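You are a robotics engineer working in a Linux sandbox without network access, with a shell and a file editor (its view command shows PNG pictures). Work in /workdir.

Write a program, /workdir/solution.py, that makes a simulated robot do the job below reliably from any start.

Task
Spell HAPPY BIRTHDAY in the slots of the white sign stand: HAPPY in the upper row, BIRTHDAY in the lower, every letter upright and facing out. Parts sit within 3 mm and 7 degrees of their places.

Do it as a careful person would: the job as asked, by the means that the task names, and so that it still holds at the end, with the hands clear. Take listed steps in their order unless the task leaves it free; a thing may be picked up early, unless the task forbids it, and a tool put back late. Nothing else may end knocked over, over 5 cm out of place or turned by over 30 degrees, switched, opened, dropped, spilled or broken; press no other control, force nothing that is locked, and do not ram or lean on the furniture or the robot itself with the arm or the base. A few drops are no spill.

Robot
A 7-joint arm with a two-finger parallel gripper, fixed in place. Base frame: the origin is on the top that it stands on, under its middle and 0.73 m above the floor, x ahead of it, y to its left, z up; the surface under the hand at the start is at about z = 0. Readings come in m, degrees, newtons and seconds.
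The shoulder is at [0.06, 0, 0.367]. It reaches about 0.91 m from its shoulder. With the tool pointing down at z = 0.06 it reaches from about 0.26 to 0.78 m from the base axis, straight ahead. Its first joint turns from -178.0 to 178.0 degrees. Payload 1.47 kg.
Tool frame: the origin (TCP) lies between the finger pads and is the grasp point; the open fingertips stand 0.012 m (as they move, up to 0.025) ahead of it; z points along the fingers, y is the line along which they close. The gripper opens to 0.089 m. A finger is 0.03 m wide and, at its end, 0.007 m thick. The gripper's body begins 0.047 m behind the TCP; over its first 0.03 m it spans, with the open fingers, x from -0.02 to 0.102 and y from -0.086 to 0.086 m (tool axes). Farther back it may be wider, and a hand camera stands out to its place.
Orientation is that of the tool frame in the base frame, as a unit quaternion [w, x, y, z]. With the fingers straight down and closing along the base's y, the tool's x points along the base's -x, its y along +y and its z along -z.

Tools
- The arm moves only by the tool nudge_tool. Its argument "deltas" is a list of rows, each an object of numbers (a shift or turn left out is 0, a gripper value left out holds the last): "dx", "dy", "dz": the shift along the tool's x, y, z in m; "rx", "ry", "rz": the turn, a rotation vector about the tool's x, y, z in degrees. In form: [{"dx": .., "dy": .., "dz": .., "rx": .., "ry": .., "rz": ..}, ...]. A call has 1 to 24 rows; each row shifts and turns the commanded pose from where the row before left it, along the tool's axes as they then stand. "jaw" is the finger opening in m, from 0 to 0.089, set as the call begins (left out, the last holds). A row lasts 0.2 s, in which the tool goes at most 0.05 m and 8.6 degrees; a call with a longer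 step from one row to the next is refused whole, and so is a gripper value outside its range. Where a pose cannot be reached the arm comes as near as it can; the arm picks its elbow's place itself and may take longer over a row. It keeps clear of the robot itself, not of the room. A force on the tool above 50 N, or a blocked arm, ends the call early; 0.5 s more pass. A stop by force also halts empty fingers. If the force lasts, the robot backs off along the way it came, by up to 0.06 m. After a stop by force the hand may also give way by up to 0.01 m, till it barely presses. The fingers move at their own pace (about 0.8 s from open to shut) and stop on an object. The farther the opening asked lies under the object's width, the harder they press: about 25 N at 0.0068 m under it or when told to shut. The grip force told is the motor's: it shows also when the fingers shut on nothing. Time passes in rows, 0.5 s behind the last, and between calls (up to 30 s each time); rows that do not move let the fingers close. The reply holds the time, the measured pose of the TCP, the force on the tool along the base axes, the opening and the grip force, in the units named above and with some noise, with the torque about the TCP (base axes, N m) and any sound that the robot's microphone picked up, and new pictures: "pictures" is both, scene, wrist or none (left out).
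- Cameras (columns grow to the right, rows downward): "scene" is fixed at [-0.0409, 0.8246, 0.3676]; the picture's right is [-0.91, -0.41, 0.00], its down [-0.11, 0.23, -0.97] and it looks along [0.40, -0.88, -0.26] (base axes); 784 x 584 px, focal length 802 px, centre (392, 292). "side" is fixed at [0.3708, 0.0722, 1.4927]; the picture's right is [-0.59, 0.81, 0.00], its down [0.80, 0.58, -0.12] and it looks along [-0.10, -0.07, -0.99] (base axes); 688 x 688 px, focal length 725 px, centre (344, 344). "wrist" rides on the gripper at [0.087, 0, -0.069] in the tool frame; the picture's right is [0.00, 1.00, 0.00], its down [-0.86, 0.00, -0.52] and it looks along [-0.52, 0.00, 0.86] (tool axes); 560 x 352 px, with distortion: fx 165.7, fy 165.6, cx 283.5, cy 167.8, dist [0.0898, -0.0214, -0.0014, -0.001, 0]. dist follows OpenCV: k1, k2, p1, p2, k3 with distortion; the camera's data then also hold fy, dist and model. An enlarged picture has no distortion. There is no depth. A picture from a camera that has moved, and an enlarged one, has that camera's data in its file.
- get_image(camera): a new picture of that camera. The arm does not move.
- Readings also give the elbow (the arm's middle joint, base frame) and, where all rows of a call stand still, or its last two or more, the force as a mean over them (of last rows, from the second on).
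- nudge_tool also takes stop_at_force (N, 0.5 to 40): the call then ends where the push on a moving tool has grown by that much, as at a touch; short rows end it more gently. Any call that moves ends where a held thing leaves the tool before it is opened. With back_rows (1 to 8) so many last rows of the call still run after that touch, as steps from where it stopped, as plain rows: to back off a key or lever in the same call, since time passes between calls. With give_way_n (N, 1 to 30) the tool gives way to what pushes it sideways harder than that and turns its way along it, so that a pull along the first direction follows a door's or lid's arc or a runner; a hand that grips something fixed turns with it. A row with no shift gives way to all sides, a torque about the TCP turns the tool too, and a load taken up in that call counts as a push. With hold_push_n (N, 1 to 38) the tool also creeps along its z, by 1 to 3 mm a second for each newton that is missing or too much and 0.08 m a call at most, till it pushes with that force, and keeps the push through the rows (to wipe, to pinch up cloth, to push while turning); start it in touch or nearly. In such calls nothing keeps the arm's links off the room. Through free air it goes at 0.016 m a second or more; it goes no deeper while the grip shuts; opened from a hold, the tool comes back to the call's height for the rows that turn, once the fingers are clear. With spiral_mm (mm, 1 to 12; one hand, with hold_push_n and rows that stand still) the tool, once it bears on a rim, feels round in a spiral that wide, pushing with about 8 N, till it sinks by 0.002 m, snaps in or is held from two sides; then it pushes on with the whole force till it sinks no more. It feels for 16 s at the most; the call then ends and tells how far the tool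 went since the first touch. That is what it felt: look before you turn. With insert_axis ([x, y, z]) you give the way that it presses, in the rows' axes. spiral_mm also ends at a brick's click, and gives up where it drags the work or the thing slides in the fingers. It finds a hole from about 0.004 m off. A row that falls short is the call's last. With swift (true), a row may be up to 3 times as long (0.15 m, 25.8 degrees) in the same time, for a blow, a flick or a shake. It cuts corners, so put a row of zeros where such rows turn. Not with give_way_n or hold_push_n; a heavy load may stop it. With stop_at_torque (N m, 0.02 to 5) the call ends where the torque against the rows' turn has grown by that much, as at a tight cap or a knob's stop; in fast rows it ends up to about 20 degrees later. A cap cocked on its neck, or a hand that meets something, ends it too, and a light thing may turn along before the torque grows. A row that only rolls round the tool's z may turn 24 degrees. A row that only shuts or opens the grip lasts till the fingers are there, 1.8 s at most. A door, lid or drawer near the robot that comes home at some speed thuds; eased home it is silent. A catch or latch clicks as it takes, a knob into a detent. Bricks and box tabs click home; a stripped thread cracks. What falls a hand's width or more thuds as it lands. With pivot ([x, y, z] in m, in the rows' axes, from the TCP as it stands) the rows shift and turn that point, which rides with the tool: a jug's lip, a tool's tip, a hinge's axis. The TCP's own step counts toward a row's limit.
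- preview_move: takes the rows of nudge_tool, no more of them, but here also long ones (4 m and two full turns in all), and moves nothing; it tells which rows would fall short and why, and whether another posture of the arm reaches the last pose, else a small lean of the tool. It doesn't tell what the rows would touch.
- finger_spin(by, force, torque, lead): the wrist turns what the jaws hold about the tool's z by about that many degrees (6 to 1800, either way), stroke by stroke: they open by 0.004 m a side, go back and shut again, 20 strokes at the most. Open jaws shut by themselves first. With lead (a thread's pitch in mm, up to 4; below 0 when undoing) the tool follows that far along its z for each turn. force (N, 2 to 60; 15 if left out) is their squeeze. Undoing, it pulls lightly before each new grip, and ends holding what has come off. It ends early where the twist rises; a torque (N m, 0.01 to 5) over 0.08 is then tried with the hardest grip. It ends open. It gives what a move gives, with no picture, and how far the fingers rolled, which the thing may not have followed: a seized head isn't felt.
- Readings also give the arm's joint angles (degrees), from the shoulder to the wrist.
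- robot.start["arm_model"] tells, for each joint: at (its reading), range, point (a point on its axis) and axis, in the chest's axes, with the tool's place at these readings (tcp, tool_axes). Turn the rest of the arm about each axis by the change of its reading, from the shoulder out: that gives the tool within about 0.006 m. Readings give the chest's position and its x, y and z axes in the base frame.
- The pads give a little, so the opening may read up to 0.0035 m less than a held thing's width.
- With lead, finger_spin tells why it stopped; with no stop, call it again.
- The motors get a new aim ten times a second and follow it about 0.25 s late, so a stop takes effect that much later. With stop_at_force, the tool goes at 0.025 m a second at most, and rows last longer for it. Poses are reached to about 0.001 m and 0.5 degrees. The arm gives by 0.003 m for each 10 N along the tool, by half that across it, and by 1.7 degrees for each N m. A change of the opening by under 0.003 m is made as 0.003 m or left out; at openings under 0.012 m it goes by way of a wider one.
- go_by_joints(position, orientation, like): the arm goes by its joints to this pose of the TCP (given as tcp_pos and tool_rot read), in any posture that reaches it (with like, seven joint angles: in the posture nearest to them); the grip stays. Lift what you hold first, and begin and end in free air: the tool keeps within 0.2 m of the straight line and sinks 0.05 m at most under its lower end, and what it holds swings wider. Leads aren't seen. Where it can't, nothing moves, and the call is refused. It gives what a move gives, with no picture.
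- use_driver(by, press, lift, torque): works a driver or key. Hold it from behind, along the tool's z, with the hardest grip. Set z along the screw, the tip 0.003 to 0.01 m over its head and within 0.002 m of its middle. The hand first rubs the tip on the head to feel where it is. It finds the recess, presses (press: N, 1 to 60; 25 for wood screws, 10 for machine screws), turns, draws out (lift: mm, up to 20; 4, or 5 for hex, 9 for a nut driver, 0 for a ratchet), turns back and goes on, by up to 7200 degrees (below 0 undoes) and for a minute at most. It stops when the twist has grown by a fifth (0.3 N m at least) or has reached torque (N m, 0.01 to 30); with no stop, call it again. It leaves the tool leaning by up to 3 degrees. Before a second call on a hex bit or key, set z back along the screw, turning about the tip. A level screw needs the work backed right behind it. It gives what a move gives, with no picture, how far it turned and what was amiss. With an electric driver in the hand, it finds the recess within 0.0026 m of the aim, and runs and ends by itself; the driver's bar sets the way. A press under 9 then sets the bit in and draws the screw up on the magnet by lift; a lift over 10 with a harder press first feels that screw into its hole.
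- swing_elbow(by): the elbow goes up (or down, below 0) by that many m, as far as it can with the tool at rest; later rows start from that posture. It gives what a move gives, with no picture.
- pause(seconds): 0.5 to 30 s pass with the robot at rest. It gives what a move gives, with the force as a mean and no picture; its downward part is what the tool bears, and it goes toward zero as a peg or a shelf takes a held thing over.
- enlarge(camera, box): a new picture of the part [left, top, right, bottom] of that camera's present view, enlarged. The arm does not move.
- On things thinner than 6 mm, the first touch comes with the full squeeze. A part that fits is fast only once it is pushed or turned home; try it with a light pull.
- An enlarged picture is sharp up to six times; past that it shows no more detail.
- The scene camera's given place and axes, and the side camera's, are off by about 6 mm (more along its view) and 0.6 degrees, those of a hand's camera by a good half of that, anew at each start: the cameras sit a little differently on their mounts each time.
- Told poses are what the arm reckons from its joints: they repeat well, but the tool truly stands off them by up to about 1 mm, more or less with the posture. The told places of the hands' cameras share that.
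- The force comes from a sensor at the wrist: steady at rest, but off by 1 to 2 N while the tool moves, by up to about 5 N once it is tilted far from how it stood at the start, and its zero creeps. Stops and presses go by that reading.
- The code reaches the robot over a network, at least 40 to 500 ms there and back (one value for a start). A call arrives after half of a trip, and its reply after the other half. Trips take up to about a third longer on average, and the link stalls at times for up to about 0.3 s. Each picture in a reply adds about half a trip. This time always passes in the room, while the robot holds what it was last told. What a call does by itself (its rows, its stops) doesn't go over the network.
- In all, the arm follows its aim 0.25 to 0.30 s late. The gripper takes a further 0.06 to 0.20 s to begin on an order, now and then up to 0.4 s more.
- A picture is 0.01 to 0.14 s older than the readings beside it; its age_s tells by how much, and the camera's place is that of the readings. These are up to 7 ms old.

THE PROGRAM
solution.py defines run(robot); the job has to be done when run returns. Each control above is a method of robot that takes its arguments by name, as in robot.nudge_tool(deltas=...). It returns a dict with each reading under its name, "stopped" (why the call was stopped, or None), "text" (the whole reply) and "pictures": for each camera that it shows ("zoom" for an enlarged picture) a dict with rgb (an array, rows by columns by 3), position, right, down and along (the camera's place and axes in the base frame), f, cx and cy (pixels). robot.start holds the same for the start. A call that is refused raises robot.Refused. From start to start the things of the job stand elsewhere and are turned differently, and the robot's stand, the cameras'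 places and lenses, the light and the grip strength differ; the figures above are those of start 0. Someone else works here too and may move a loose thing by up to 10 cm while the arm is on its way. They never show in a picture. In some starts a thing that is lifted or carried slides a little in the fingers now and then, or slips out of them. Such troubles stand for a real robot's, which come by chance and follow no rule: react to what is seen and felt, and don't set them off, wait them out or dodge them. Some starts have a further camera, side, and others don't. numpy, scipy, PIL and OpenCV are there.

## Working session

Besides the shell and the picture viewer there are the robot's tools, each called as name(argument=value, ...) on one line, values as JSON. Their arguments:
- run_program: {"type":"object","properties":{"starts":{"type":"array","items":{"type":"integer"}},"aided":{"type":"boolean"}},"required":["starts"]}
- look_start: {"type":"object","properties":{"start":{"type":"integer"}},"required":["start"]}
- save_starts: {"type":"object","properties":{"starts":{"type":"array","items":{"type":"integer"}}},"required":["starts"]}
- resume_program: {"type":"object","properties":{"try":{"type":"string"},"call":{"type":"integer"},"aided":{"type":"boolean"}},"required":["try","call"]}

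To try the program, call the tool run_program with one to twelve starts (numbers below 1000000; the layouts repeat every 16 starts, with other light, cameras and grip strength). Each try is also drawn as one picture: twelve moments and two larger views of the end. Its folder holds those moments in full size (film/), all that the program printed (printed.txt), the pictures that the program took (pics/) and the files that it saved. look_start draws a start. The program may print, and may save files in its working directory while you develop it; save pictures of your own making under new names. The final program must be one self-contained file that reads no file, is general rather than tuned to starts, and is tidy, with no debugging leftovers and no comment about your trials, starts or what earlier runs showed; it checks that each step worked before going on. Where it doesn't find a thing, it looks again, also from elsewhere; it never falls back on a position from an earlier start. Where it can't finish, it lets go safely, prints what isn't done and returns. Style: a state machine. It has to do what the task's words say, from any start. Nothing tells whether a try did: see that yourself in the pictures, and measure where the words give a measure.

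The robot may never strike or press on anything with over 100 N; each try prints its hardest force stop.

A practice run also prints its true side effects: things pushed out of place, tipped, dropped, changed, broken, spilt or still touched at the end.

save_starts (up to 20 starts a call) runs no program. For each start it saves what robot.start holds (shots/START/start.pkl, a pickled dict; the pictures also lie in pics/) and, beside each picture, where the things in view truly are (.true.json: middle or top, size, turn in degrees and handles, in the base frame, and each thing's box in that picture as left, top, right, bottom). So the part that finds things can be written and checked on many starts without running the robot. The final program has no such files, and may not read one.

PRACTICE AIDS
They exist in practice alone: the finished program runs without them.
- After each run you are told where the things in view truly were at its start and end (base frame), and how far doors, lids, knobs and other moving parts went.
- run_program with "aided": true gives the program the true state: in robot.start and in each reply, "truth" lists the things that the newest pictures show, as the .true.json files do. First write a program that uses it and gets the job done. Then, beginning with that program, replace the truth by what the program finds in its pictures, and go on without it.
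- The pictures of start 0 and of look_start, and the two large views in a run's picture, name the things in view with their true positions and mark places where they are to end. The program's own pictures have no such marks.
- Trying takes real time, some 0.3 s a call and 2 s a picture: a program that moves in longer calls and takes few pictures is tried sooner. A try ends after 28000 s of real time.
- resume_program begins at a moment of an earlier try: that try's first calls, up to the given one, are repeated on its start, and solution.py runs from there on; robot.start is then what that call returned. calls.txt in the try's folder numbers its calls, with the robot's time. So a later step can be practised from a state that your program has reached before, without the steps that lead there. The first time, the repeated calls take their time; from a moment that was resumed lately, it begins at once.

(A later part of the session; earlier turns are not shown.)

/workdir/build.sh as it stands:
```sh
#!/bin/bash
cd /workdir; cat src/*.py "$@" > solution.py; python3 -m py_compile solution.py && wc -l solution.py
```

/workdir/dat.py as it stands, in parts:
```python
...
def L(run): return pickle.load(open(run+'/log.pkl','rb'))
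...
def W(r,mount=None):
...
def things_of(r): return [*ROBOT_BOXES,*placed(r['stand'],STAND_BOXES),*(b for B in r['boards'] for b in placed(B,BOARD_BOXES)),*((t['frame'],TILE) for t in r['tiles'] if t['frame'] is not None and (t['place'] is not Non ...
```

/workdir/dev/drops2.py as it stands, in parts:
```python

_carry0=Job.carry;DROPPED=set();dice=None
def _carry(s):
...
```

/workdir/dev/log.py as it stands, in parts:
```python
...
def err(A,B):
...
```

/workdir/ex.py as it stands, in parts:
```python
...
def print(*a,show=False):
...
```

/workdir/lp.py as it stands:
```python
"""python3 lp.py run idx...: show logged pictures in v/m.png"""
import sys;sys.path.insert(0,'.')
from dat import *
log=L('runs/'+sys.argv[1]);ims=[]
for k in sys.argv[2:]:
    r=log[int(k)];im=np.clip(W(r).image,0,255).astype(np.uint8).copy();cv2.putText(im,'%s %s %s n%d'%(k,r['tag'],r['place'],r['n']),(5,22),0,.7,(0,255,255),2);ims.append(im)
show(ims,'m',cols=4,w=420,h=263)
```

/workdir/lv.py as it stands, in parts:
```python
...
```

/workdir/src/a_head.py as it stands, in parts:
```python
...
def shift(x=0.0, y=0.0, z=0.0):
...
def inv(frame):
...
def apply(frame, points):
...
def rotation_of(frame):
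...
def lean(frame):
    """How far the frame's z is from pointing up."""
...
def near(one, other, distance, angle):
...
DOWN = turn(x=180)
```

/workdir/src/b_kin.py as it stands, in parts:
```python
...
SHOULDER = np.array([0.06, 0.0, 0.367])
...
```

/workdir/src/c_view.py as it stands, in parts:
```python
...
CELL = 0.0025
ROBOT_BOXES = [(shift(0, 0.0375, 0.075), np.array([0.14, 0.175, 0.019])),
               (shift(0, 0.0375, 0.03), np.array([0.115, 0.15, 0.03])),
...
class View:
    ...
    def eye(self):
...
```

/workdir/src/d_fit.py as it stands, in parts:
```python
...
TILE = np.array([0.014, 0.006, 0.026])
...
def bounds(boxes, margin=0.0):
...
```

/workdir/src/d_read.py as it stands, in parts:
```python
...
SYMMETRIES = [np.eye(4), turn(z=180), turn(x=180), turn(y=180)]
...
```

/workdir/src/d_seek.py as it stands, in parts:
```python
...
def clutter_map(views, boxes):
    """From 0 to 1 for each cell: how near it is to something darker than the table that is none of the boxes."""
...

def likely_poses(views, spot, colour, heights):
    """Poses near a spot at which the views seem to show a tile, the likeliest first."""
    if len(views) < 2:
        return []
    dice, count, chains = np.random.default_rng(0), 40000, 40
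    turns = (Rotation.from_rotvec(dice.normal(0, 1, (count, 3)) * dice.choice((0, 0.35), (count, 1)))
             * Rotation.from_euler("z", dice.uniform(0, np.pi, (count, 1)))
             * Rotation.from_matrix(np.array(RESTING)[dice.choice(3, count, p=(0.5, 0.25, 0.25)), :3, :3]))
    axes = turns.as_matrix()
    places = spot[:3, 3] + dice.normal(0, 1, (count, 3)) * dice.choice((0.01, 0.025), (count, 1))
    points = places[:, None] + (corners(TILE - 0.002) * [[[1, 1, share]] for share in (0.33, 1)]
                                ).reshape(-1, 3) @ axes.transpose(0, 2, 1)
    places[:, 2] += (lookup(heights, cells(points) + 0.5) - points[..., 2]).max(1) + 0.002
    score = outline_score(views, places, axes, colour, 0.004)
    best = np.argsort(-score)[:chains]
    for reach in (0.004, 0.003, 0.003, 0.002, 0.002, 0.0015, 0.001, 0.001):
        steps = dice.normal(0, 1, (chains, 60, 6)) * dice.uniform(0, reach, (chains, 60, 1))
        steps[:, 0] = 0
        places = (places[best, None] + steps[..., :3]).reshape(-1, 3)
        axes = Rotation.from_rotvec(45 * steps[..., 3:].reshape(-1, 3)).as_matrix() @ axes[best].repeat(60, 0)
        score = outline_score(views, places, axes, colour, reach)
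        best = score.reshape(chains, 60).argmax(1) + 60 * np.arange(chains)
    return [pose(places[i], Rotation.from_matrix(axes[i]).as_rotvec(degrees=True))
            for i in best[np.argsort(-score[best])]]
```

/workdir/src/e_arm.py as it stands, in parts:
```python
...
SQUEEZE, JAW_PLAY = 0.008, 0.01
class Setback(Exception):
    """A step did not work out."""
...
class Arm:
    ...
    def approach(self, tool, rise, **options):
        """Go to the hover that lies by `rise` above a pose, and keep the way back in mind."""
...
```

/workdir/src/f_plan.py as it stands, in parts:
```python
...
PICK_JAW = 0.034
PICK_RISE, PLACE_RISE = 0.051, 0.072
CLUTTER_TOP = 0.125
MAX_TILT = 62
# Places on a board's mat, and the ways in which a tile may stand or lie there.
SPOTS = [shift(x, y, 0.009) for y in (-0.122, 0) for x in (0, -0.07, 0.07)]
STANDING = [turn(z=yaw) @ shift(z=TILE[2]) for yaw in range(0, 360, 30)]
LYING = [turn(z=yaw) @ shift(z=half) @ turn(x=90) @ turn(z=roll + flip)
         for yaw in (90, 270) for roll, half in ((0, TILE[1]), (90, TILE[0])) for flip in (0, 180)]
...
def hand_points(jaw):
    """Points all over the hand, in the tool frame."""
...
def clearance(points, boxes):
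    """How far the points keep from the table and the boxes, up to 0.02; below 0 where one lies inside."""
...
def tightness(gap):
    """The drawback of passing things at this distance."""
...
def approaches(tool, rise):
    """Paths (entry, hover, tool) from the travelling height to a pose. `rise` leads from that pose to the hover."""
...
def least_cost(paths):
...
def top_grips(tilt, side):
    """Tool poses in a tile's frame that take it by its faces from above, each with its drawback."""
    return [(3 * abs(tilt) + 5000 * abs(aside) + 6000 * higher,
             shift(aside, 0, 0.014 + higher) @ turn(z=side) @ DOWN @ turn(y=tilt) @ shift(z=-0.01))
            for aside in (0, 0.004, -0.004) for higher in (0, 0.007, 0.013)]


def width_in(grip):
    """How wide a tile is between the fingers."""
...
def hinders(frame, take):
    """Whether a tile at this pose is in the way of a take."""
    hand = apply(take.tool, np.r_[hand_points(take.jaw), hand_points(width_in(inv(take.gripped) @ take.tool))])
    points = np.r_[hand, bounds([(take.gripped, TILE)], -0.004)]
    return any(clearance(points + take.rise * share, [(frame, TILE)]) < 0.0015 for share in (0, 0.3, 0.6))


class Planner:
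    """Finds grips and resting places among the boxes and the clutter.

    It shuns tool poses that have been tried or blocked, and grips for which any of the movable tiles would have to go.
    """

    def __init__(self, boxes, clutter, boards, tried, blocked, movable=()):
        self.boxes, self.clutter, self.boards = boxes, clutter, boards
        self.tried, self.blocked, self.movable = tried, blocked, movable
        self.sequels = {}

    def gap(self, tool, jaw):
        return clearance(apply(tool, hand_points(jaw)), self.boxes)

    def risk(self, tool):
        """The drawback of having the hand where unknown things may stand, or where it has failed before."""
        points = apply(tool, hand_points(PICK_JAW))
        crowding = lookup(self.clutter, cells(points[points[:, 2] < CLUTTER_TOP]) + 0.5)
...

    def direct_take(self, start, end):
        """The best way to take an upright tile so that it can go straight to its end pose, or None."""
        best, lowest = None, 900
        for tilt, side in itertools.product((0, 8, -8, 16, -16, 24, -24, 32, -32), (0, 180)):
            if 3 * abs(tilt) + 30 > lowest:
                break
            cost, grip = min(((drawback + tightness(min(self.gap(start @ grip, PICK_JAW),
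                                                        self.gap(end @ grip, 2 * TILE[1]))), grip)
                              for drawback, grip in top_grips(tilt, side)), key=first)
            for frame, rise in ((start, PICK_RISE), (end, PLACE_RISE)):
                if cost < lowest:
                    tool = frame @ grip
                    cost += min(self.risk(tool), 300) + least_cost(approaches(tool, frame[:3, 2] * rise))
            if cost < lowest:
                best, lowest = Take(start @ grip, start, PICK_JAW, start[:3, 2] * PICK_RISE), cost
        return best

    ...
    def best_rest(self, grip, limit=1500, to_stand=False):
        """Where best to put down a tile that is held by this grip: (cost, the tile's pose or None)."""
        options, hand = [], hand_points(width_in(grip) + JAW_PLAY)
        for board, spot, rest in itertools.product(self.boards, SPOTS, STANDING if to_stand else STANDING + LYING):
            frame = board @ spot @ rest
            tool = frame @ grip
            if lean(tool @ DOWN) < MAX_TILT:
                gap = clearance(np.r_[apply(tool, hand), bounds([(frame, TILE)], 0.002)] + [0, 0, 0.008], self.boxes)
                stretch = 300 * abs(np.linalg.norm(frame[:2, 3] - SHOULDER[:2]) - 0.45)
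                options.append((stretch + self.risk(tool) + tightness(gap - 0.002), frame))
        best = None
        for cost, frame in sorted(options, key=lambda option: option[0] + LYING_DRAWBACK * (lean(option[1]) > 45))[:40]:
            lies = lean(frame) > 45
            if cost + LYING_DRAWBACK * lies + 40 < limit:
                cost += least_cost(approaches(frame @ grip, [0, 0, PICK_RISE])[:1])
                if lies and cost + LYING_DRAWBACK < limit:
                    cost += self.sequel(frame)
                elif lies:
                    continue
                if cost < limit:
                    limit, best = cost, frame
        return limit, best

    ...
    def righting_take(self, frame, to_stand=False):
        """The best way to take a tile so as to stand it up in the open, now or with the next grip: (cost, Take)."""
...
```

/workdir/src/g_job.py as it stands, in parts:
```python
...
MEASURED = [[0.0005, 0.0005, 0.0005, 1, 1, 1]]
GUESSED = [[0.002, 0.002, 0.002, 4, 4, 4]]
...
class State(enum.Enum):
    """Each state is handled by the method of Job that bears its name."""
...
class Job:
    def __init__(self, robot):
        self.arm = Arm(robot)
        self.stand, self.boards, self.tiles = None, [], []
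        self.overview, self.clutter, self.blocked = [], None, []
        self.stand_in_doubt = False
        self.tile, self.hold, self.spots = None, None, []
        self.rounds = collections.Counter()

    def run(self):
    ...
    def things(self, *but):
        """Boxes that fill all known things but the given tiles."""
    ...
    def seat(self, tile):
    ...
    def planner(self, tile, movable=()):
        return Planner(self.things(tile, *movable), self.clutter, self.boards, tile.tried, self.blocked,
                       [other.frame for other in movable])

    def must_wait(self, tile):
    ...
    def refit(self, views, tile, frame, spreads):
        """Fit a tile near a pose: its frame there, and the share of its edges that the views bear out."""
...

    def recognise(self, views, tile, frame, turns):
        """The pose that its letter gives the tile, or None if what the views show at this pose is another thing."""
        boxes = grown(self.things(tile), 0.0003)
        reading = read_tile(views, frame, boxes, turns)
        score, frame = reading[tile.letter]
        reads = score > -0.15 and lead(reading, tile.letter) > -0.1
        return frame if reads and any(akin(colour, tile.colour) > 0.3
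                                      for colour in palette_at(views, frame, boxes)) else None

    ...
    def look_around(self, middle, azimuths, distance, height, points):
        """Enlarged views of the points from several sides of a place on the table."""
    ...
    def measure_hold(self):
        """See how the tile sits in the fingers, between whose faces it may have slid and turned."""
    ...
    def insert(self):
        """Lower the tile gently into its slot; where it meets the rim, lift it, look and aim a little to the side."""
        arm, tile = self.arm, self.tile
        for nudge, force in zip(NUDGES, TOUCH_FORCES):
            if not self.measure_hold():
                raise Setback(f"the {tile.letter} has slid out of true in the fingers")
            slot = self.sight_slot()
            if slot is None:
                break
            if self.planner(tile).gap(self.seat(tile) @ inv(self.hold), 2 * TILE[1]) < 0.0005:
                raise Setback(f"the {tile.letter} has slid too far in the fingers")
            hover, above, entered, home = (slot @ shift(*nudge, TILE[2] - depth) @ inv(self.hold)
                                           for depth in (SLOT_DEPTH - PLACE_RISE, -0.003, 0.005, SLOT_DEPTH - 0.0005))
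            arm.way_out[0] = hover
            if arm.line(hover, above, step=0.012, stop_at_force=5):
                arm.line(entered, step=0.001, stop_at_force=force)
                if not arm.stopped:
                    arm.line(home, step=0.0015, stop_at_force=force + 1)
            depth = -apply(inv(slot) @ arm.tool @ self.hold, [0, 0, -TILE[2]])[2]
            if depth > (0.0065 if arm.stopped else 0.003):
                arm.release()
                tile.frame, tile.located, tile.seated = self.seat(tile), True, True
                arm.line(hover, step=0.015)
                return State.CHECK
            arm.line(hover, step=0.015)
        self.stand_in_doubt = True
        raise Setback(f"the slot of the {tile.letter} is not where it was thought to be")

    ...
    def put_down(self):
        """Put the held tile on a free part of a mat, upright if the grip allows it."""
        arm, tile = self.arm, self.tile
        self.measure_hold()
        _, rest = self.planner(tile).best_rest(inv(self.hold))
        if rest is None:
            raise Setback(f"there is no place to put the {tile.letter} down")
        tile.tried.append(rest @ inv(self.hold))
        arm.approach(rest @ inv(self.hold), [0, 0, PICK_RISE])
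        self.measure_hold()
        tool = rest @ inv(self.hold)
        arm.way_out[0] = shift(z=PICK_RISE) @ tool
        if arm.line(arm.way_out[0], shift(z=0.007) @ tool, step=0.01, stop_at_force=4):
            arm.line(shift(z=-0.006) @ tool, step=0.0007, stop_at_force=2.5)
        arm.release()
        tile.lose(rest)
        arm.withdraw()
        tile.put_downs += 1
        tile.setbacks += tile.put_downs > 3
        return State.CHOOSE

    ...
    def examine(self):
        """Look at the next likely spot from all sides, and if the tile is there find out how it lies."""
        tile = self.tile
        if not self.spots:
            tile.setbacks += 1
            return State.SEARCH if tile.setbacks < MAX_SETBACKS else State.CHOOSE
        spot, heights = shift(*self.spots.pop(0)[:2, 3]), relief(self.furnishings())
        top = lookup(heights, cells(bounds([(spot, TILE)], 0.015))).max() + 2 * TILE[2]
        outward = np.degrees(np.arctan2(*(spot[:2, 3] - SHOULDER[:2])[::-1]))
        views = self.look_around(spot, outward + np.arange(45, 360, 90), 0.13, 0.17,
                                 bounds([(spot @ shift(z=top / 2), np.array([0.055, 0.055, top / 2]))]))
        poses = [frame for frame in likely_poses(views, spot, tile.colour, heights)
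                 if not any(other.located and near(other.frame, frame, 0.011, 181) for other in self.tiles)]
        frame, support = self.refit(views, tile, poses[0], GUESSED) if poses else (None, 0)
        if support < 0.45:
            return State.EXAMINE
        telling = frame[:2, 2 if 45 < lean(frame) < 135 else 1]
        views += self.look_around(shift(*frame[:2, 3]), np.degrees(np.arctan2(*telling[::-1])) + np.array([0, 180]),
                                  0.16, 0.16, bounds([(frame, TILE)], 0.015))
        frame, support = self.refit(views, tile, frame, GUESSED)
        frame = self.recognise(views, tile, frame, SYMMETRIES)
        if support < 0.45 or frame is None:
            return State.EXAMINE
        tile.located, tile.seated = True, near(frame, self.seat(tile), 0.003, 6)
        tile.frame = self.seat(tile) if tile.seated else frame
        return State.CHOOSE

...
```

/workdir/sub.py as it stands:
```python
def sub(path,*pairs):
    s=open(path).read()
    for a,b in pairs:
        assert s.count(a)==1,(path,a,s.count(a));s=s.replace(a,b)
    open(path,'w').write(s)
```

```bash
cd /workdir && cat > /tmp/e1.py <<'EOF'
from sub import sub
sub('src/c_view.py',("np.array([0.14, 0.175, 0.019])","np.array([0.137, 0.175, 0.019])"))
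sub('src/f_plan.py',
("""CLUTTER_TOP = 0.125
""","""# The arm stops by itself short of its own base, and a tile that is let go this much too high still drops home.
SHORTFALL = shift(z=0.006)
# The room to leave a loose tile, lest the fingers catch it as well.
BERTH = TILE + [0.002, 0, 0.002]
CLUTTER_TOP = 0.125
"""),
("for higher in (0, 0.007, 0.013)]","for higher in (0, 0.007, 0.013, 0.017)]"),
("[(frame, TILE)]) < 0.0015 for share","[(frame, BERTH)]) < 0.0015 for share"),
("""    It shuns tool poses that have been tried or blocked, and grips for which any of the movable tiles would have to go.
    \"\"\"

    def __init__(self, boxes, clutter, boards, tried, blocked, movable=()):
        self.boxes, self.clutter, self.boards = boxes, clutter, boards
        self.tried, self.blocked, self.movable = tried, blocked, movable
""","""    It shuns tool poses that have been tried or blocked, places that may be occupied, and grips for which any of the
    movable tiles would have to go.
    \"\"\"

    def __init__(self, boxes, clutter, boards, tried=(), blocked=(), occupied=(), movable=()):
        self.boxes, self.clutter, self.boards = boxes, clutter, boards
        self.tried, self.blocked, self.occupied, self.movable = tried, blocked, occupied, movable
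"""),
("""    def direct_take(self, start, end):
""","""    def squeeze(self, start, end):
        \"\"\"The drawback of the tight room in which the hand takes a tile at one pose and lets it go at another.\"\"\"
        return tightness(self.gap(start, PICK_JAW)) + min(tightness(self.gap(end, 2 * TILE[1])),
                                                         100 + tightness(self.gap(SHORTFALL @ end, 2 * TILE[1])))

    def direct_take(self, start, end):
"""),
("""            cost, grip = min(((drawback + tightness(min(self.gap(start @ grip, PICK_JAW),
                                                        self.gap(end @ grip, 2 * TILE[1]))), grip)
""","""            cost, grip = min(((drawback + self.squeeze(start @ grip, end @ grip), grip)
"""),
("""                options.append((stretch + self.risk(tool) + tightness(gap - 0.002), frame))
""","""                doubt = 500 * any(near(frame, other, 0.05, 181) for other in self.occupied)
                options.append((stretch + doubt + self.risk(tool) + tightness(gap - 0.002), frame))
"""))
sub('src/d_seek.py',
("def likely_poses(views, spot, colour, heights):","def likely_poses(views, spot, colour, heights, dice):"),
("    dice, count, chains = np.random.default_rng(0), 40000, 40\n","    count, chains = 40000, 40\n"))
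sub('src/g_job.py',
("""        self.overview, self.clutter, self.blocked = [], None, []
""","""        self.overview, self.clutter, self.blocked, self.occupied = [], None, [], []
"""),
("""        self.rounds = collections.Counter()
""","""        self.rounds, self.dice = collections.Counter(), np.random.default_rng(0)
"""),
("""        return Planner(self.things(tile, *movable), self.clutter, self.boards, tile.tried, self.blocked,
                       [other.frame for other in movable])
""","""        others = [other for other in self.tiles if not other.seated and other not in (tile, *movable)]
        berths = [(other.frame, BERTH) for other in others if other.located]
        occupied = self.occupied + [other.frame for other in others if not other.located]
        return Planner(self.things(tile, *movable) + berths, self.clutter, self.boards, tile.tried, self.blocked,
                       occupied, [other.frame for other in movable])
"""),
("""    def recognise(self, views, tile, frame, turns):
""","""    def settle(self, views, tile, frame):
        \"\"\"Fit a tile near a guessed pose: its frame or None, and the views in which no unknown thing hides it.\"\"\"
        frame, _ = self.refit(views, tile, frame, GUESSED)
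        supports = [self.refit([view], tile, frame, MEASURED)[1] for view in views]
        clear = [view for view, support in zip(views, supports) if support > max(supports) - 0.3]
        frame, support = self.refit(clear, tile, frame, GUESSED)
        return frame if len(clear) > 1 and support > 0.5 else None, clear

    def recognise(self, views, tile, frame, turns):
"""),
("if self.planner(tile).gap(self.seat(tile) @ inv(self.hold), 2 * TILE[1]) < 0.0005:","if self.planner(tile).gap(SHORTFALL @ self.seat(tile) @ inv(self.hold), 2 * TILE[1]) < 0.0005:"),
("""        arm.approach(rest @ inv(self.hold), [0, 0, PICK_RISE])
        self.measure_hold()
""","""        arm.approach(rest @ inv(self.hold), [0, 0, PICK_RISE], stop_at_force=5)
        measured = self.measure_hold()
"""),
("""step=0.0007, stop_at_force=2.5)
""","""step=0.0007, stop_at_force=2.5)
        elif measured and arm.stopped:
            self.occupied.append(rest)
            raise Setback(f"something lies where the {tile.letter} was to be put down")
"""),
("""        outward = np.degrees(np.arctan2(*(spot[:2, 3] - SHOULDER[:2])[::-1]))
        views = self.look_around(spot, outward + np.arange(45, 360, 90), 0.13, 0.17,
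""","""        outward = np.degrees(np.arctan2(*(spot[:2, 3] - SHOULDER[:2])[::-1]))
        slant = (0, 30, -30)[tile.setbacks // 2 % 3]
        views = self.look_around(spot, outward + slant + np.arange(45, 360, 90), 0.13, 0.17,
"""),
("likely_poses(views, spot, tile.colour, heights)","likely_poses(views, spot, tile.colour, heights, self.dice)"),
("""        frame, support = self.refit(views, tile, poses[0], GUESSED) if poses else (None, 0)
        if support < 0.45:
            return State.EXAMINE
        telling = frame[:2, 2 if 45 < lean(frame) < 135 else 1]
        views += self.look_around(shift(*frame[:2, 3]), np.degrees(np.arctan2(*telling[::-1])) + np.array([0, 180]),
                                  0.16, 0.16, bounds([(frame, TILE)], 0.015))
        frame, support = self.refit(views, tile, frame, GUESSED)
        frame = self.recognise(views, tile, frame, SYMMETRIES)
        if support < 0.45 or frame is None:
            return State.EXAMINE
""","""        frame = self.settle(views, tile, poses[0])[0] if poses else None
        if frame is not None:
            telling = np.degrees(np.arctan2(*frame[1::-1, 2 if 45 < lean(frame) < 135 else 1]))
            views += self.look_around(shift(*frame[:2, 3]), telling + slant + np.array([0, 180]), 0.16, 0.16,
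                                      bounds([(frame, TILE)], 0.015))
            frame, views = self.settle(views, tile, frame)
        if frame is not None:
            frame = self.recognise(views, tile, frame, SYMMETRIES)
        if frame is None:
            return State.EXAMINE
"""))
EOF
python3 /tmp/e1.py && ./build.sh
python3 lv.py 026_start3 0 3000 | cut -c1-170 | tail -90
```

```text
1771 solution.py
1469 EXAMINE 8 569:0.24/39.3
1477 EXAMINE 8 573:0.25/34.1
1485 EXAMINE 8 577:0.20/43.2
1493 EXAMINE 8 
1493 PICK 9 578:0.96/0.9 1502 TEST DROP 9 [ 0.34 -0.37 0.19]
1502 BACK_OF 9 
1502 SEARCH 9 
1531 EXAMINE 9 595:0.93/0.7L90/90 597:0.92/0.6L90/90
1543 PICK 9 598:1.00/0.7L90/90
1549 PUT_DOW 9 599:1.00/1.2L90/90  !! 1553 put_down 9 Dropped the tile has slipped out of the fingers [0.44 0.23 0.1 ]
1553 BACK_OF 9 
1554 EXAMINE 9 603:0.33/14.5L90/90
1562 EXAMINE 9 
1562 SEARCH 9 
1590 EXAMINE 9 620:0.77/0.8L90/90 622:0.82/0.8L90/90
1602 PICK 9 623:1.00/1.5L91/90
1609 PUT_DOW 9 624:1.00/1.7L90/90 625:1.00/1.6L90/89
1620 EXAMINE 9 629:0.96/0.5L70/111 631:0.94/0.7L70/111
1632 PICK 9 632:1.00/1.3L110/111  !! 1637 pick 9 Blocked the fingers cannot get down to the tile [0.45 0.2 0.06]
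1637 BACK_OF 9 
1638 CHOOSE 9 1638 TEST MOVE board 10 [29.9 11. 0. 0. 0. 14.8]
1638 PICK 10 633:0.21/16.7 633:0.66/11.7
1643 SEARCH 10 
1671 EXAMINE 10 650:0.81/1.1 652:0.87/1.1
1683 PICK 10 653:1.00/1.0
1689 CARRY 10 
1691 INSERT 10 654:1.00/1.5 656:1.00/1.1
1703 CHECK 10 658:1.00/1.1
1705 PICK 11 659:0.97/1.0
1711 CARRY 11 
1713 INSERT 11 660:1.00/1.3
1720 CHECK 11 662:1.00/1.1
1722 PICK 12 663:0.77/1.0 663:0.85/0.9
1728 CARRY 12 
1730 INSERT 12 664:1.00/1.7 666:1.00/0.5
1742 CHECK 12 668:0.89/2.2
1744 EXAMINE 9 672:0.92/1.7L90/90 674:0.87/1.6L90/90
1756 PICK 9 675:1.00/1.3L90/90
1762 PUT_DOW 9 676:0.95/0.4L90/90 677:0.88/1.7L90/90
1771 EXAMINE 9 681:0.88/1.0L90/90 683:0.86/1.0L90/90
1783 PICK 9 684:0.93/0.9L90/90
1789 PUT_DOW 9 685:0.81/0.9L91/90 685:0.88/1.1L95/90 686:0.98/0.8L86/85
1797 EXAMINE 9 690:0.80/0.8L62/62 692:0.74/0.6L62/62
1809 PICK 9 693:0.98/0.7L62/62
1815 PUT_DOW 9 694:1.00/0.9L62/62 695:1.00/1.0
1823 EXAMINE 9 699:0.91/1.9L90/90 701:0.85/1.4L90/90
1836 PICK 9 702:1.00/0.7L91/90
1842 PUT_DOW 9 703:0.98/1.3L89/89 704:0.95/1.7
1849 EXAMINE 9 708:0.94/1.5L90/90 710:0.91/1.5L90/90
1862 PICK 9 711:0.93/2.3L90/90
1868 PUT_DOW 9 712:1.00/0.7L90/91 713:1.00/2.7
1876 EXAMINE 9 717:0.88/1.0L91/90 719:0.85/0.9L91/90
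1889 PICK 9 720:1.00/0.4L89/90
1896 PUT_DOW 9 721:1.00/0.8L89/90 722:1.00/0.7
1903 EXAMINE 9 726:0.31/14.3L130/90
1912 EXAMINE 9 
1912 INSPECT 9 730:0.93/1.2 730:0.89/1.0 730:0.90/1.5 730:0.88/1.3 730:0.90/1.5 730:0.91/0.4 730:0.41/32.4
1920 EXAMINE 3 734:0.33/40.9
1932 EXAMINE 3 
1932 SEARCH 3 
1960 EXAMINE 3 751:0.21/47.4
1972 EXAMINE 3 755:0.84/1.2L90/90 757:0.86/1.3L90/90
1984 PICK 3 758:1.00/1.5L89/90
1991 PUT_DOW 3 759:1.00/0.8L90/90 760:1.00/1.1
2000 EXAMINE 3 764:0.88/0.8L89/90 766:0.91/0.8L89/90
2013 PICK 3 767:0.94/0.8L90/90
2020 PUT_DOW 3 768:0.97/0.3L91/89 769:0.97/1.1
2029 EXAMINE 3 773:0.94/1.4L89/90 775:0.94/1.5L90/90
2042 PICK 3 776:1.00/1.5L89/90
2049 PUT_DOW 3 777:1.00/1.0L89/90 778:1.00/0.8
2056 EXAMINE 3 782:0.97/1.1L90/90 784:0.97/1.1L89/90
2068 PICK 3 785:1.00/0.9L89/90
2075 PUT_DOW 3 786:1.00/1.2L89/91 787:1.00/0.4
2082 EXAMINE 3 791:0.95/0.9L89/90 793:0.93/0.9L89/90
2094 PICK 3 794:0.98/0.6L90/90
2101 PUT_DOW 3 795:1.00/0.8L89/90 796:1.00/1.4
2116 EXAMINE 3 800:0.88/1.2L90/90 802:0.89/1.4L90/90
2130 PICK 3 803:1.00/1.8L89/90
2137 PUT_DOW 3 804:1.00/1.4L90/90 805:1.00/0.2
2144 EXAMINE 3 809:0.95/1.2L107/107 811:0.92/1.2L107/107
2156 PICK 3 812:0.97/1.5L109/107
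2163 PUT_DOW 3 813:1.00/0.9L104/105 814:1.00/2.1
2171 EXAMINE 3 818:0.93/0.8L89/90 820:0.86/0.8L90/90
2184 PICK 3 821:1.00/0.9L90/90
2191 PUT_DOW 3 822:1.00/1.0L89/90 823:1.00/0.8
2200 EXAMINE 3 827:0.92/1.0L89/90 829:0.92/1.0L89/90
2212 PICK 3 830:1.00/1.3L89/90
2219 PUT_DOW 3 831:1.00/0.7L89/91 832:1.00/1.2
2229 INSPECT 3 836:0.91/1.1 836:0.91/1.0 836:0.91/1.8 836:0.89/1.2 836:0.86/1.7 836:0.91/0.3 836:0.89/0.6
2237 FINISH 3 
```

```bash
cd /workdir && ./build.sh dev/log.py dev/drops2.py
```

```text
1841 solution.py
```

run_program(starts=[3,8,12,41], aided=true)

```text
start 3: the program ran to its end; ended at 1462 s after 722 calls; force stops 0; side effects: none; picture: runs/027_start3/film.png
truly, at the start (base frame, m): sign stand middle [0.291, -0.173, 0.033], turned -89.0 degrees; letter tile middle [0.265, -0.511, 0.035], turned -90.0 degrees; letter tile middle [0.265, 0.047, 0.035], turned -90.0 degrees; letter tile middle [0.375, 0.233, 0.035], turned 90.0 degrees; letter tile middle [0.375, -0.449, 0.035], turned -90.0 degrees; letter tile middle [0.265, -0.387, 0.035], turned -90.0 degrees; letter tile middle [0.375, -0.573, 0.035], turned -90.0 degrees; letter tile middle [0.265, 0.171, 0.035], turned -90.0 degrees; letter tile middle [0.375, 0.109, 0.035], turned -90.0 degrees; letter tile middle [0.265, 0.233, 0.035], turned 90.0 degrees; letter tile middle [0.375, 0.047, 0.035], turned -90.0 degrees; letter tile middle [0.375, -0.511, 0.035], turned -90.0 degrees; letter tile middle [0.265, -0.573, 0.035], turned -90.0 degrees; letter tile middle [0.375, 0.171, 0.035], turned -90.0 degrees; favour jar lid middle [0.565, -0.1, 0.081], turned 90.0 degrees; favour jar middle [0.565, -0.1, 0.043], turned 90.0 degrees
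truly, at the end (base frame, m): sign stand middle [0.29, -0.173, 0.033], turned -89.0 degrees; letter tile middle [0.319, -0.102, 0.08], turned -89.0 degrees; letter tile middle [0.262, -0.261, 0.038], turned -89.0 degrees; letter tile middle [0.322, -0.207, 0.08], turned -89.0 degrees; letter tile middle [0.321, -0.172, 0.08], turned -88.0 degrees; letter tile middle [0.299, -0.337, 0.026], turned 0.0 degrees; letter tile middle [0.257, -0.051, 0.038], turned -88.0 degrees; letter tile middle [0.258, -0.085, 0.038], turned -89.0 degrees; letter tile middle [0.259, -0.121, 0.038], turned -89.0 degrees; letter tile middle [0.259, -0.155, 0.038], turned -89.0 degrees; letter tile middle [0.26, -0.191, 0.038], turned -89.0 degrees; letter tile middle [0.261, -0.225, 0.038], turned -89.0 degrees; letter tile middle [0.32, -0.137, 0.08], turned -89.0 degrees; letter tile middle [0.262, -0.295, 0.038], turned -89.0 degrees; spare letter middle [0.375, -0.387, 0.035], turned -90.0 degrees; favour jar lid middle [0.565, -0.1, 0.081], turned 90.0 degrees
CARRY: test
CARRY: test
CARRY: test
CARRY: test
  !! 702 put_down 12 Setback there is no place to put the Y down [ 0.3  -0.35  0.19]
PUT_DOWN: there is no place to put the Y down
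  !! 703 put_down 12 Setback there is no place to put the Y down [ 0.3  -0.35  0.19]
PUT_DOWN: there is no place to put the Y down
  !! 704 put_down 12 Setback there is no place to put the Y down [ 0.3  -0.35  0.19]
PUT_DOWN: there is no place to put the Y down
  !! 705 put_down 12 Setback there is no place to put the Y down [ 0.3  -0.35  0.19]
PUT_DOWN: there is no place to put the Y down
  !! 706 put_down 12 Setback there is no place to put the Y down [ 0.3  -0.35  0.19]
PUT_DOWN: there is no place to put the Y down
  !! 707 put_down 12 Setback there is no place to put the Y down [ 0.3  -0.35  0.19]
PUT_DOWN: there is no place to put the Y down
  !! 708 put_down 12 Setback there is no place to put the Y down [ 0.3  -0.35  0.19]
PUT_DOWN: there is no place to put the Y down
  !! 709 put_down 12 Setback there is no place to put the Y down [ 0.3  -0.35  0.19]
PUT_DOWN: there is no place to put the Y down
  !! 710 put_down 12 Setback there is no place to put the Y down [ 0.3  -0.35  0.19]
PUT_DOWN: there is no place to put the Y down
Not done: the Y, letter 5 of HAPPY, is not known to be in its slot.
end 722 1461.2 12 [1, 1, 1, 10]

start 8: the program ran to its end; ended at 1326 s after 679 calls; force stops 0; side effects: none; picture: runs/027_start8/film.png
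truly, at the start (base frame, m): sign stand middle [0.214, 0.275, 0.033], turned -93.0 degrees; letter tile middle [0.295, -0.068, 0.035], turned -91.0 degrees; letter tile middle [0.29, 0.506, 0.035], turned -89.0 degrees; letter tile middle [0.395, 0.694, 0.035], turned 91.0 degrees; letter tile middle [0.406, -0.008, 0.035], turned -91.0 degrees; letter tile middle [0.298, 0.056, 0.035], turned -91.0 degrees; letter tile middle [0.404, -0.132, 0.035], turned -91.0 degrees; letter tile middle [0.286, 0.63, 0.035], turned -89.0 degrees; letter tile middle [0.398, 0.57, 0.035], turned -89.0 degrees; letter tile middle [0.285, 0.692, 0.035], turned 91.0 degrees; letter tile middle [0.399, 0.508, 0.035], turned -89.0 degrees; letter tile middle [0.405, -0.07, 0.035], turned -91.0 degrees; letter tile middle [0.294, -0.13, 0.035], turned -91.0 degrees; letter tile middle [0.396, 0.632, 0.035], turned -89.0 degrees; favour jar lid middle [0.565, 0.35, 0.081], turned 90.0 degrees; favour jar middle [0.565, 0.35, 0.043], turned 90.0 degrees
truly, at the end (base frame, m): sign stand middle [0.214, 0.275, 0.033], turned -93.0 degrees; letter tile middle [0.247, 0.344, 0.08], turned -93.0 degrees; letter tile middle [0.179, 0.189, 0.038], turned -93.0 degrees; letter tile middle [0.243, 0.238, 0.08], turned -93.0 degrees; letter tile middle [0.244, 0.274, 0.08], turned -93.0 degrees; letter tile middle [0.241, 0.204, 0.08], turned -93.0 degrees; letter tile middle [0.189, 0.399, 0.038], turned -93.0 degrees; letter tile middle [0.187, 0.364, 0.038], turned -93.0 degrees; letter tile middle [0.185, 0.329, 0.038], turned -93.0 degrees; letter tile middle [0.184, 0.294, 0.038], turned -93.0 degrees; letter tile middle [0.182, 0.259, 0.038], turned -93.0 degrees; letter tile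 middle [0.181, 0.224, 0.038], turned -93.0 degrees; letter tile middle [0.246, 0.309, 0.08], turned -93.0 degrees; letter tile middle [0.177, 0.154, 0.038], turned -93.0 degrees; spare letter middle [0.288, 0.568, 0.035], turned -89.0 degrees; spare letter middle [0.296, -0.006, 0.035], turned -91.0 degrees
CARRY: test
CARRY: test
CARRY: test
CARRY: test
end 679 1325.6 13 [1, 1, 1, 1, 1]

start 12: the program ran to its end; ended at 1470 s after 772 calls; force stops 0; side effects: none; picture: runs/027_start12/film.png
truly, at the start (base frame, m): sign stand middle [0.272, -0.223, 0.033], turned -95.0 degrees; letter tile middle [0.222, -0.568, 0.035], turned -91.0 degrees; letter tile middle [0.245, -0.006, 0.035], turned -89.0 degrees; letter tile middle [0.351, 0.182, 0.035], turned 91.0 degrees; letter tile middle [0.333, -0.507, 0.035], turned -91.0 degrees; letter tile middle [0.224, -0.444, 0.035], turned -91.0 degrees; letter tile middle [0.331, -0.631, 0.035], turned -91.0 degrees; letter tile middle [0.243, 0.118, 0.035], turned -89.0 degrees; letter tile middle [0.354, 0.058, 0.035], turned -89.0 degrees; letter tile middle [0.242, 0.18, 0.035], turned 91.0 degrees; letter tile middle [0.355, -0.004, 0.035], turned -89.0 degrees; letter tile middle [0.332, -0.569, 0.035], turned -91.0 degrees; letter tile middle [0.221, -0.63, 0.035], turned -91.0 degrees; letter tile middle [0.353, 0.12, 0.035], turned -89.0 degrees; favour jar lid middle [0.515, -0.15, 0.081], turned 90.0 degrees; spare letter middle [0.334, -0.445, 0.035], turned -91.0 degrees
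truly, at the end (base frame, m): sign stand middle [0.272, -0.223, 0.033], turned -95.0 degrees; letter tile middle [0.308, -0.156, 0.08], turned -95.0 degrees; letter tile middle [0.305, -0.191, 0.08], turned -95.0 degrees; letter tile middle [0.299, -0.261, 0.08], turned -95.0 degrees; letter tile middle [0.302, -0.226, 0.08], turned -95.0 degrees; letter tile middle [0.295, -0.296, 0.08], turned -95.0 degrees; letter tile middle [0.251, -0.098, 0.038], turned -95.0 degrees; letter tile middle [0.249, -0.134, 0.038], turned -95.0 degrees; letter tile middle [0.246, -0.168, 0.038], turned -95.0 degrees; letter tile middle [0.242, -0.203, 0.038], turned -95.0 degrees; letter tile middle [0.239, -0.238, 0.038], turned -95.0 degrees; letter tile middle [0.236, -0.272, 0.038], turned -95.0 degrees; letter tile middle [0.233, -0.307, 0.038], turned -95.0 degrees; letter tile middle [0.229, -0.342, 0.038], turned -95.0 degrees; spare letter middle [0.334, -0.445, 0.035], turned -91.0 degrees; spare letter middle [0.223, -0.506, 0.035], turned -91.0 degrees
CARRY: test
CARRY: test
CARRY: test
CARRY: test
end 772 1469.6 13 [1, 1, 1, 1, 1, 1]

start 41: the program ran to its end; ended at 1655 s after 779 calls; force stops 0; side effects: none; picture: runs/027_start41/film.png
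truly, at the start (base frame, m): sign stand middle [0.378, -0.25, 0.033], turned 9.0 degrees; letter tile middle [0.265, -0.511, 0.035], turned -90.0 degrees; letter tile middle [0.301, 0.058, 0.035], turned -93.0 degrees; letter tile middle [0.421, 0.238, 0.035], turned 87.0 degrees; letter tile middle [0.375, -0.449, 0.035], turned -90.0 degrees; letter tile middle [0.265, -0.387, 0.035], turned -90.0 degrees; letter tile middle [0.375, -0.573, 0.035], turned -90.0 degrees; letter tile middle [0.308, 0.182, 0.035], turned -93.0 degrees; letter tile middle [0.414, 0.114, 0.035], turned -93.0 degrees; letter tile middle [0.311, 0.244, 0.035], turned 87.0 degrees; letter tile middle [0.411, 0.052, 0.035], turned -93.0 degrees; letter tile middle [0.375, -0.511, 0.035], turned -90.0 degrees; letter tile middle [0.265, -0.573, 0.035], turned -90.0 degrees; letter tile middle [0.417, 0.176, 0.035], turned -93.0 degrees; spare letter middle [0.375, -0.387, 0.035], turned -90.0 degrees; favour jar lid middle [0.565, -0.1, 0.081], turned 90.0 degrees
truly, at the end (base frame, m): sign stand middle [0.378, -0.25, 0.033], turned 9.0 degrees; letter tile middle [0.304, -0.232, 0.08], turned 9.0 degrees; letter tile middle [0.469, -0.266, 0.038], turned 9.0 degrees; letter tile middle [0.408, -0.215, 0.08], turned 10.0 degrees; letter tile middle [0.373, -0.221, 0.08], turned 9.0 degrees; letter tile middle [0.442, -0.21, 0.08], turned 9.0 degrees; letter tile middle [0.262, -0.301, 0.038], turned 9.0 degrees; letter tile middle [0.297, -0.295, 0.038], turned 9.0 degrees; letter tile middle [0.331, -0.29, 0.038], turned 9.0 degrees; letter tile middle [0.366, -0.284, 0.038], turned 10.0 degrees; letter tile middle [0.401, -0.278, 0.038], turned 9.0 degrees; letter tile middle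 [0.435, -0.272, 0.038], turned 9.0 degrees; letter tile middle [0.339, -0.226, 0.08], turned 10.0 degrees; letter tile middle [0.504, -0.261, 0.038], turned 9.0 degrees; spare letter middle [0.375, -0.387, 0.035], turned -90.0 degrees; spare letter middle [0.265, -0.449, 0.035], turned -90.0 degrees
CARRY: test
CARRY: the tile has slipped out of the fingers
  !! 362 carry 6 Dropped the tile has slipped out of the fingers [ 0.4  -0.02  0.21]
CARRY: the tile has slipped out of the fingers
CARRY: test
CARRY: test
end 779 1655.0 13 [1, 1, 1, 1, 1, 1]
```

```bash
cd /workdir; python3 lv.py 027_start3 560 705 v | cut -c1-150 | tail -60
```

```text
 fit 209 letter 1 sup 1.00 moved [ 0.2 -0. -0.2 -0. 0. -0. ] vs truth [ 0.5 0.6 0. -0.2 0.1 -0.1] 0
 fit 210 sign 1 sup 0.99 moved [ 0.4 0.3 -0.1 -0.1 0. 0. ] vs truth [ 0.4 1.2 -0.1 -0.1 0. 0. ] 0
 626 nudge_tool row 6 [0.3227, -0.209, 0.1154] F [-0.5, 0.3, 0.0] T [-0.04, -0.07, 0.01] 0.012
 fit 211 letter 1 sup 1.00 moved [-0.3 0. 0.4 0.1 -0.1 -0. ] vs truth [-0.5 0.7 -0.2 -0.2 0. -0.1] 0
 fit 212 sign 1 sup 0.99 moved [-0.4 -0.7 -0.6 -0.1 0. -0. ] vs truth [-0. 0.6 -0.6 -0.1 0. 0. ] 0
 631 nudge_tool row 7 [0.3211, -0.2075, 0.1138] F [0.1, -0.3, -0.3] T [0.02, -0.13, 0.02] 0.012
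 fit 213 letter 1 sup 0.92 moved [ 0.4 0.2 -0.4 -0. 0.1 -0. ] vs truth [ 0.4 0.4 0.4 -0.5 0.3 0. ] 0
 fit 214 sign 1 sup 0.99 moved [ 0.2 0.1 -0.2 -0.1 0. 0.1] vs truth [ 0.1 0.7 -0.2 -0.1 0. 0.1] 0
 636 nudge_tool row 7 [0.3197, -0.208, 0.1155] F [-0.5, -0.1, 0.2] T [0.02, -0.07, 0.0] 0.012
 fit 215 letter 1 sup 1.00 moved [-0.1 -0.2 0.2 0.1 -0.2 0.1] vs truth [-0.2 0.7 -0.1 0. -0.3 0.5] 0
 fit 216 sign 1 sup 0.99 moved [-0.1 -0.3 -0. -0.2 0. -0. ] vs truth [ 0.1 0.4 -0. -0.2 0. 0.1] 0
644 t 1291.8 CHECK 11 [ -26. -10. -13. 156. -6. 33. -125.]
 fit 217 letter 1 sup 0.97 moved [ 0.6 1.1 1.2 0.1 -2.8 -0. ] vs truth [ 1.1 0.2 1.2 0.1 -2.8 0.1] 0
646 t 1293.1 PICK 12 [ -26. -12. -14. 155. -5. 37. -126.]
 fit 218 letter 1 sup 0.87 moved [-0.3 0.5 0.4 1.4 -0.3 0.9] vs truth [ 1.2 0.1 0. -0.4 -0.1 0.3] 0
654 TEST DROP 12 [ 0.23 -0.28 0.19]
654 t 1313.1 BACK_OFF 12 [-63. -14. 5. 158. 5. 36. 30.]
654 t 1313.1 SEARCH 12 [-63. -14. 5. 158. 5. 36. 30.]
 short 667 [-0.1 2. -0.1 0.1 -0.1 0. ] [ 35. -16. 1. 146. 1. 29. -1.] time_s: 1330.0 tcp_pos: [0.4167, 0.2575, 0.3] tool_rot: [-0.
 fit 231 sign 4 sup 0.95 moved [ 3.3 3.7 0. 0. 0. -1.9] vs truth [0.1 1.3 0. 0. 0. 0.1] 0
683 t 1361.1 EXAMINE 12 [-36. -21. 2. 159. 1. 42. 143.]
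 fit 235 letter 4 sup 0.93 moved [ 0. 0.1 0.4 -0.2 -0.9 0.3] vs truth [ 0.7 -1.2 0. ] lean 0/180
 fit 235 letter 1 sup 0.98 moved [ 0.1 0.1 0.1 0.3 0.6 -0.2] vs truth [ 0.8 -1.1 0.1] lean 0/180
 fit 235 letter 1 sup 1.00 moved [ 0.5 -0.1 -0.1 -0.3 -0.5 -0.2] vs truth [ 1.2 -1.3 -0.1] lean 1/180
 fit 235 letter 1 sup 1.00 moved [-0.1 -0.1 0.2 -0.2 -0.4 0.4] vs truth [ 0.5 -1.2 0.3] lean 1/180
 fit 235 letter 1 sup 1.00 moved [-0.3 0.5 0.2 1.8 -0.1 0.4] vs truth [ 0.5 -0.6 0.3] lean 2/180
 fit 235 letter 4 sup 0.92 moved [ 0. 0. -0. -0. -0. -0.] vs truth [ 0.7 -1.2 0. ] lean 0/180
 fit 237 letter 6 sup 0.87 moved [ 0. 0. 0.1 -0. 0.2 -0. ] vs truth [ 0.7 -1.1 0.2] lean 0/180
 fit 237 letter 1 sup 0.98 moved [ 0.1 0.1 0. 0.4 0.5 -0.2] vs truth [ 0.9 -1.1 0.2] lean 0/180
 fit 237 letter 1 sup 1.00 moved [ 0.5 -0.1 -0.1 -0.3 -0.6 -0.2] vs truth [ 1.2 -1.3 0. ] lean 1/180
 fit 237 letter 1 sup 1.00 moved [-0.2 -0.1 0.2 -0.1 -0.6 0.4] vs truth [ 0.5 -1.2 0.3] lean 1/180
 fit 237 letter 1 sup 1.00 moved [-0.3 0.5 0.2 1.9 -0.2 0.4] vs truth [ 0.5 -0.6 0.3] lean 2/180
 fit 237 letter 1 sup 1.00 moved [ 0.8 -0.4 -0.4 0.1 -0.6 0.2] vs truth [ 1.4 -1.6 -0.2] lean 1/180
 fit 237 letter 1 sup 0.92 moved [-0.1 0.5 0.1 1.7 0.1 0.4] vs truth [ 0.7 -0.6 0.2] lean 2/180
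 fit 237 letter 6 sup 0.87 moved [-0. -0. -0. -0. 0. 0.] vs truth [ 0.7 -1.1 0.2] lean 0/180
695 t 1400.8 PICK 12 [-64. 18. 2. 122. 6. 46. 31.]
 fit 238 letter 1 sup 0.79 moved [ 0. -0.2 0.5 1.2 -0.4 0. ] vs truth [ 0.8 -0.9 -0.4] lean 179/180
701 t 1433.3 PUT_DOWN 12 [-57. 25. -4. 107. 10. 78. 12.]
 fit 239 letter 1 sup 0.81 moved [-0.1 0.2 -0.3 -1.1 0.4 0.1] vs truth [ 0.3 -1.1 -0. ] lean 179/179
 fit 239 letter 1 sup 0.84 moved [-0.1 0.1 -0.3 -1.5 0.5 0.1] vs truth [ 0.3 -1. -0. ] lean 179/179
 fit 239 letter 1 sup 0.84 moved [-0.1 0.2 -0.3 -1. 0.5 0.1] vs truth [ 0.3 -1.1 -0.1] lean 179/179
 !! 702 put_down 12 Setback there is no place to put the Y down [ 0.3 -0.35 0.19]
702 t 1433.3 BACK_OFF 12 [-57. 25. -4. 107. 10. 78. 12.]
702 t 1433.3 PUT_DOWN 12 [-57. 25. -4. 107. 10. 78. 12.]
 fit 240 letter 1 sup 0.88 moved [ 0. 0. -0. -0.1 0.1 0.1] vs truth [ 0.3 -1.1 0. ] lean 179/179
 !! 703 put_down 12 Setback there is no place to put the Y down [ 0.3 -0.35 0.19]
703 t 1433.3 BACK_OFF 12 [-57. 25. -4. 107. 10. 78. 12.]
703 t 1433.3 PUT_DOWN 12 [-57. 25. -4. 107. 10. 78. 12.]
 fit 241 letter 1 sup 0.88 moved [ 0. -0. -0. -0. 0. 0.1] vs truth [ 0.3 -1.1 0. ] lean 179/179
 !! 704 put_down 12 Setback there is no place to put the Y down [ 0.3 -0.35 0.19]
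704 t 1433.3 BACK_OFF 12 [-57. 25. -4. 107. 10. 78. 12.]
704 t 1433.3 PUT_DOWN 12 [-57. 25. -4. 107. 10. 78. 12.]
 fit 242 letter 1 sup 0.90 moved [-0.2 0. -0.1 -0.5 0.9 0.4] vs truth [ 0.1 -1.1 0.1] lean 178/179
 !! 705 put_down 12 Setback there is no place to put the Y down [ 0.3 -0.35 0.19]
705 t 1433.3 BACK_OFF 12 [-57. 25. -4. 107. 10. 78. 12.]
705 t 1433.3 PUT_DOWN 12 [-57. 25. -4. 107. 10. 78. 12.]
 fit 243 letter 1 sup 0.77 moved [-0.5 -1.7 0.9 -0.7 0.1 0.2] vs truth [-0.2 0.6 -0.9] lean 177/179
 fit 243 letter 1 sup 0.72 moved [-0.7 0.8 1.2 8.7 0.2 0.5] vs truth [-0.7 -1.8 -1.1] lean 173/179
 fit 243 letter 1 sup 0.63 moved [-0.2 1.7 1.2 10. -0.7 0.3] vs truth [-0.4 -2.8 -1. ] lean 172/179
 !! 706 put_down 12 Setback there is no place to put the Y down [ 0.3 -0.35 0.19]
```

```bash
cd /workdir && cat > /tmp/t55.py <<'EOF'
from dat import *
log=L('runs/027_start3')
r=log[240];hold=r['hold'];grip=inv(hold);print(lean(grip@DOWN),grip[:3,3]*1000,rotation_of(grip))
vs=[W(x) for x in log[219:228]];print([x['tag'] for x in log[218:229]])
boxes=things_of(r);cl=clutter_map(vs,boxes)
P=Planner(boxes,cl,r['boards'])
t=time.time();print(P.best_rest(grip,limit=5000),time.time()-t)
hand=hand_points(width_in(grip)+JAW_PLAY)
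for (bi,board),(si,spot),(ri,rest) in itertools.product(enumerate(r['boards']),enumerate(SPOTS),enumerate(STANDING+LYING)):
    frame=board@spot@rest;tool=frame@grip
    if lean(tool@DOWN)<70:
        gap=clearance(np.r_[apply(tool,hand),bounds([(frame,TILE)],.002)]+[0,0,.008],boxes)
        print(bi,si,ri,round(lean(tool@DOWN)),round(gap*1000,1),round(P.risk(tool)),round(min(9999,least_cost(approaches(tool,[0,0,PICK_RISE])[:1]))))
EOF
python3 - < /tmp/t55.py
```

```text
148.82202549126896 [  5.94  15.7  -27.74] [ 19.01 -27.16  68.02]
['pick', 'search', 'search', 'search', 'search', 'search', 'search', 'search', 'search', 'search', 'search']
(5000, None) 0.036190032958984375
0 0 12 61 -4.1 10 74
0 0 16 61 -3.0 8 12
0 1 12 61 -3.0 9 66
0 1 16 61 -3.0 709 14
0 2 12 61 -4.1 9 77
0 2 16 61 -3.0 0 12
0 3 12 61 -5.5 0 84
0 3 16 61 -4.2 0 11
0 4 12 61 -24.5 0 72
0 4 16 61 -4.2 0 13
0 5 12 61 -4.6 0 114
0 5 16 61 -3.0 0 10
1 0 12 61 -4.1 731 9999
1 0 16 61 -3.0 0 55
1 1 12 61 -3.0 793 9999
1 1 16 61 -3.0 0 52
1 2 12 61 -4.1 0 9999
1 2 16 61 -3.0 97 42
1 3 12 61 -4.2 731 9999
1 3 16 61 -6.3 0 42
1 4 12 61 -3.0 792 9999
1 4 16 61 -4.2 0 37
1 5 12 61 -5.8 0 9999
1 5 16 61 -24.1 0 51
```

```bash
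cd /workdir && cat >> /tmp/t55.py <<'EOF'
print('----')
r=log[238];t=[t for t in r['tiles'] if t['place']==12][0];F=t['last']
P=Planner([b for b in things_of(r) if not near(b[0],F,.001,1)],cl,r['boards'])
c,take=P.righting_take(F);g=inv(take.gripped)@take.tool;print(c,lean(g@DOWN),g[:3,3]*1000,rotation_of(g),take.jaw)
c,rest=P.best_rest(g);print(c,rest)
for G in (g,grip):
    pts=apply(rest@G,hand_points(width_in(G)+JAW_PLAY));print(pts[:,2].min(),hand_points(width_in(G)+JAW_PLAY)[pts[:,2].argmin()],clearance(pts+[0,0,.008],P.boxes))
EOF
python3 - < /tmp/t55.py | sed -n '/----/,$p'
```

```text
----
575.719575015368 150.0 [  0.    16.39 -28.39] [ 23.51 -23.51  87.75] 0.039
444.34196469937706 [[ 1.   -0.    0.    0.44]
 [ 0.    0.   -1.    0.21]
 [ 0.    1.    0.    0.01]
 [ 0.    0.    0.    1.  ]]
0.006172770763591632 [-0.01 -0.03  0.02] 0.005673042103481314
-0.0025498445021895216 [-0.01 -0.03  0.02] -0.0030495731622998384
```

```bash
cd /workdir && cat >> /tmp/t55.py <<'EOF'
print('++++')
for k in (238,239,240):
    r=log[k];print(k,r['jaw'],err(take.tool,r['tool']),None if r['hold'] is None else err(np.eye(4),inv(r['hold'])))
print(F)
EOF
python3 - < /tmp/t55.py | sed -n '/++++/,$p'; sed -n '695,703p' runs/027_start3/calls.txt | cut -c1-250; python3 lp.py 027_start3 237 238 239 240
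```

```text
++++
238 0.0388 [-24.76   0.59 -44.37   0.14   0.03  -0.01] [ -0.  -0.  24. 180.   0.   0.]
239 0.0304 [ -66.64    0.33 -117.87    0.15   -0.3    -0.1 ] [  5.58  15.42 -28.38  18.36 -26.12  68.29]
240 0.0304 [ -66.64    0.33 -117.87    0.15   -0.3    -0.1 ] [  5.94  15.7  -27.74  19.01 -27.16  68.02]
[[ 0.99 -0.14  0.    0.3 ]
 [-0.14 -0.99 -0.   -0.34]
 [ 0.    0.   -1.    0.03]
 [ 0.    0.    0.    1.  ]]
695 1430.8 s nudge_tool
696 1433.3 s nudge_tool
697 1433.6 s enlarge
698 1434.1 s enlarge
699 1434.5 s enlarge
700 1434.9 s enlarge
701 1435.4 s enlarge
702 1435.9 s enlarge
703 1436.3 s enlarge
```

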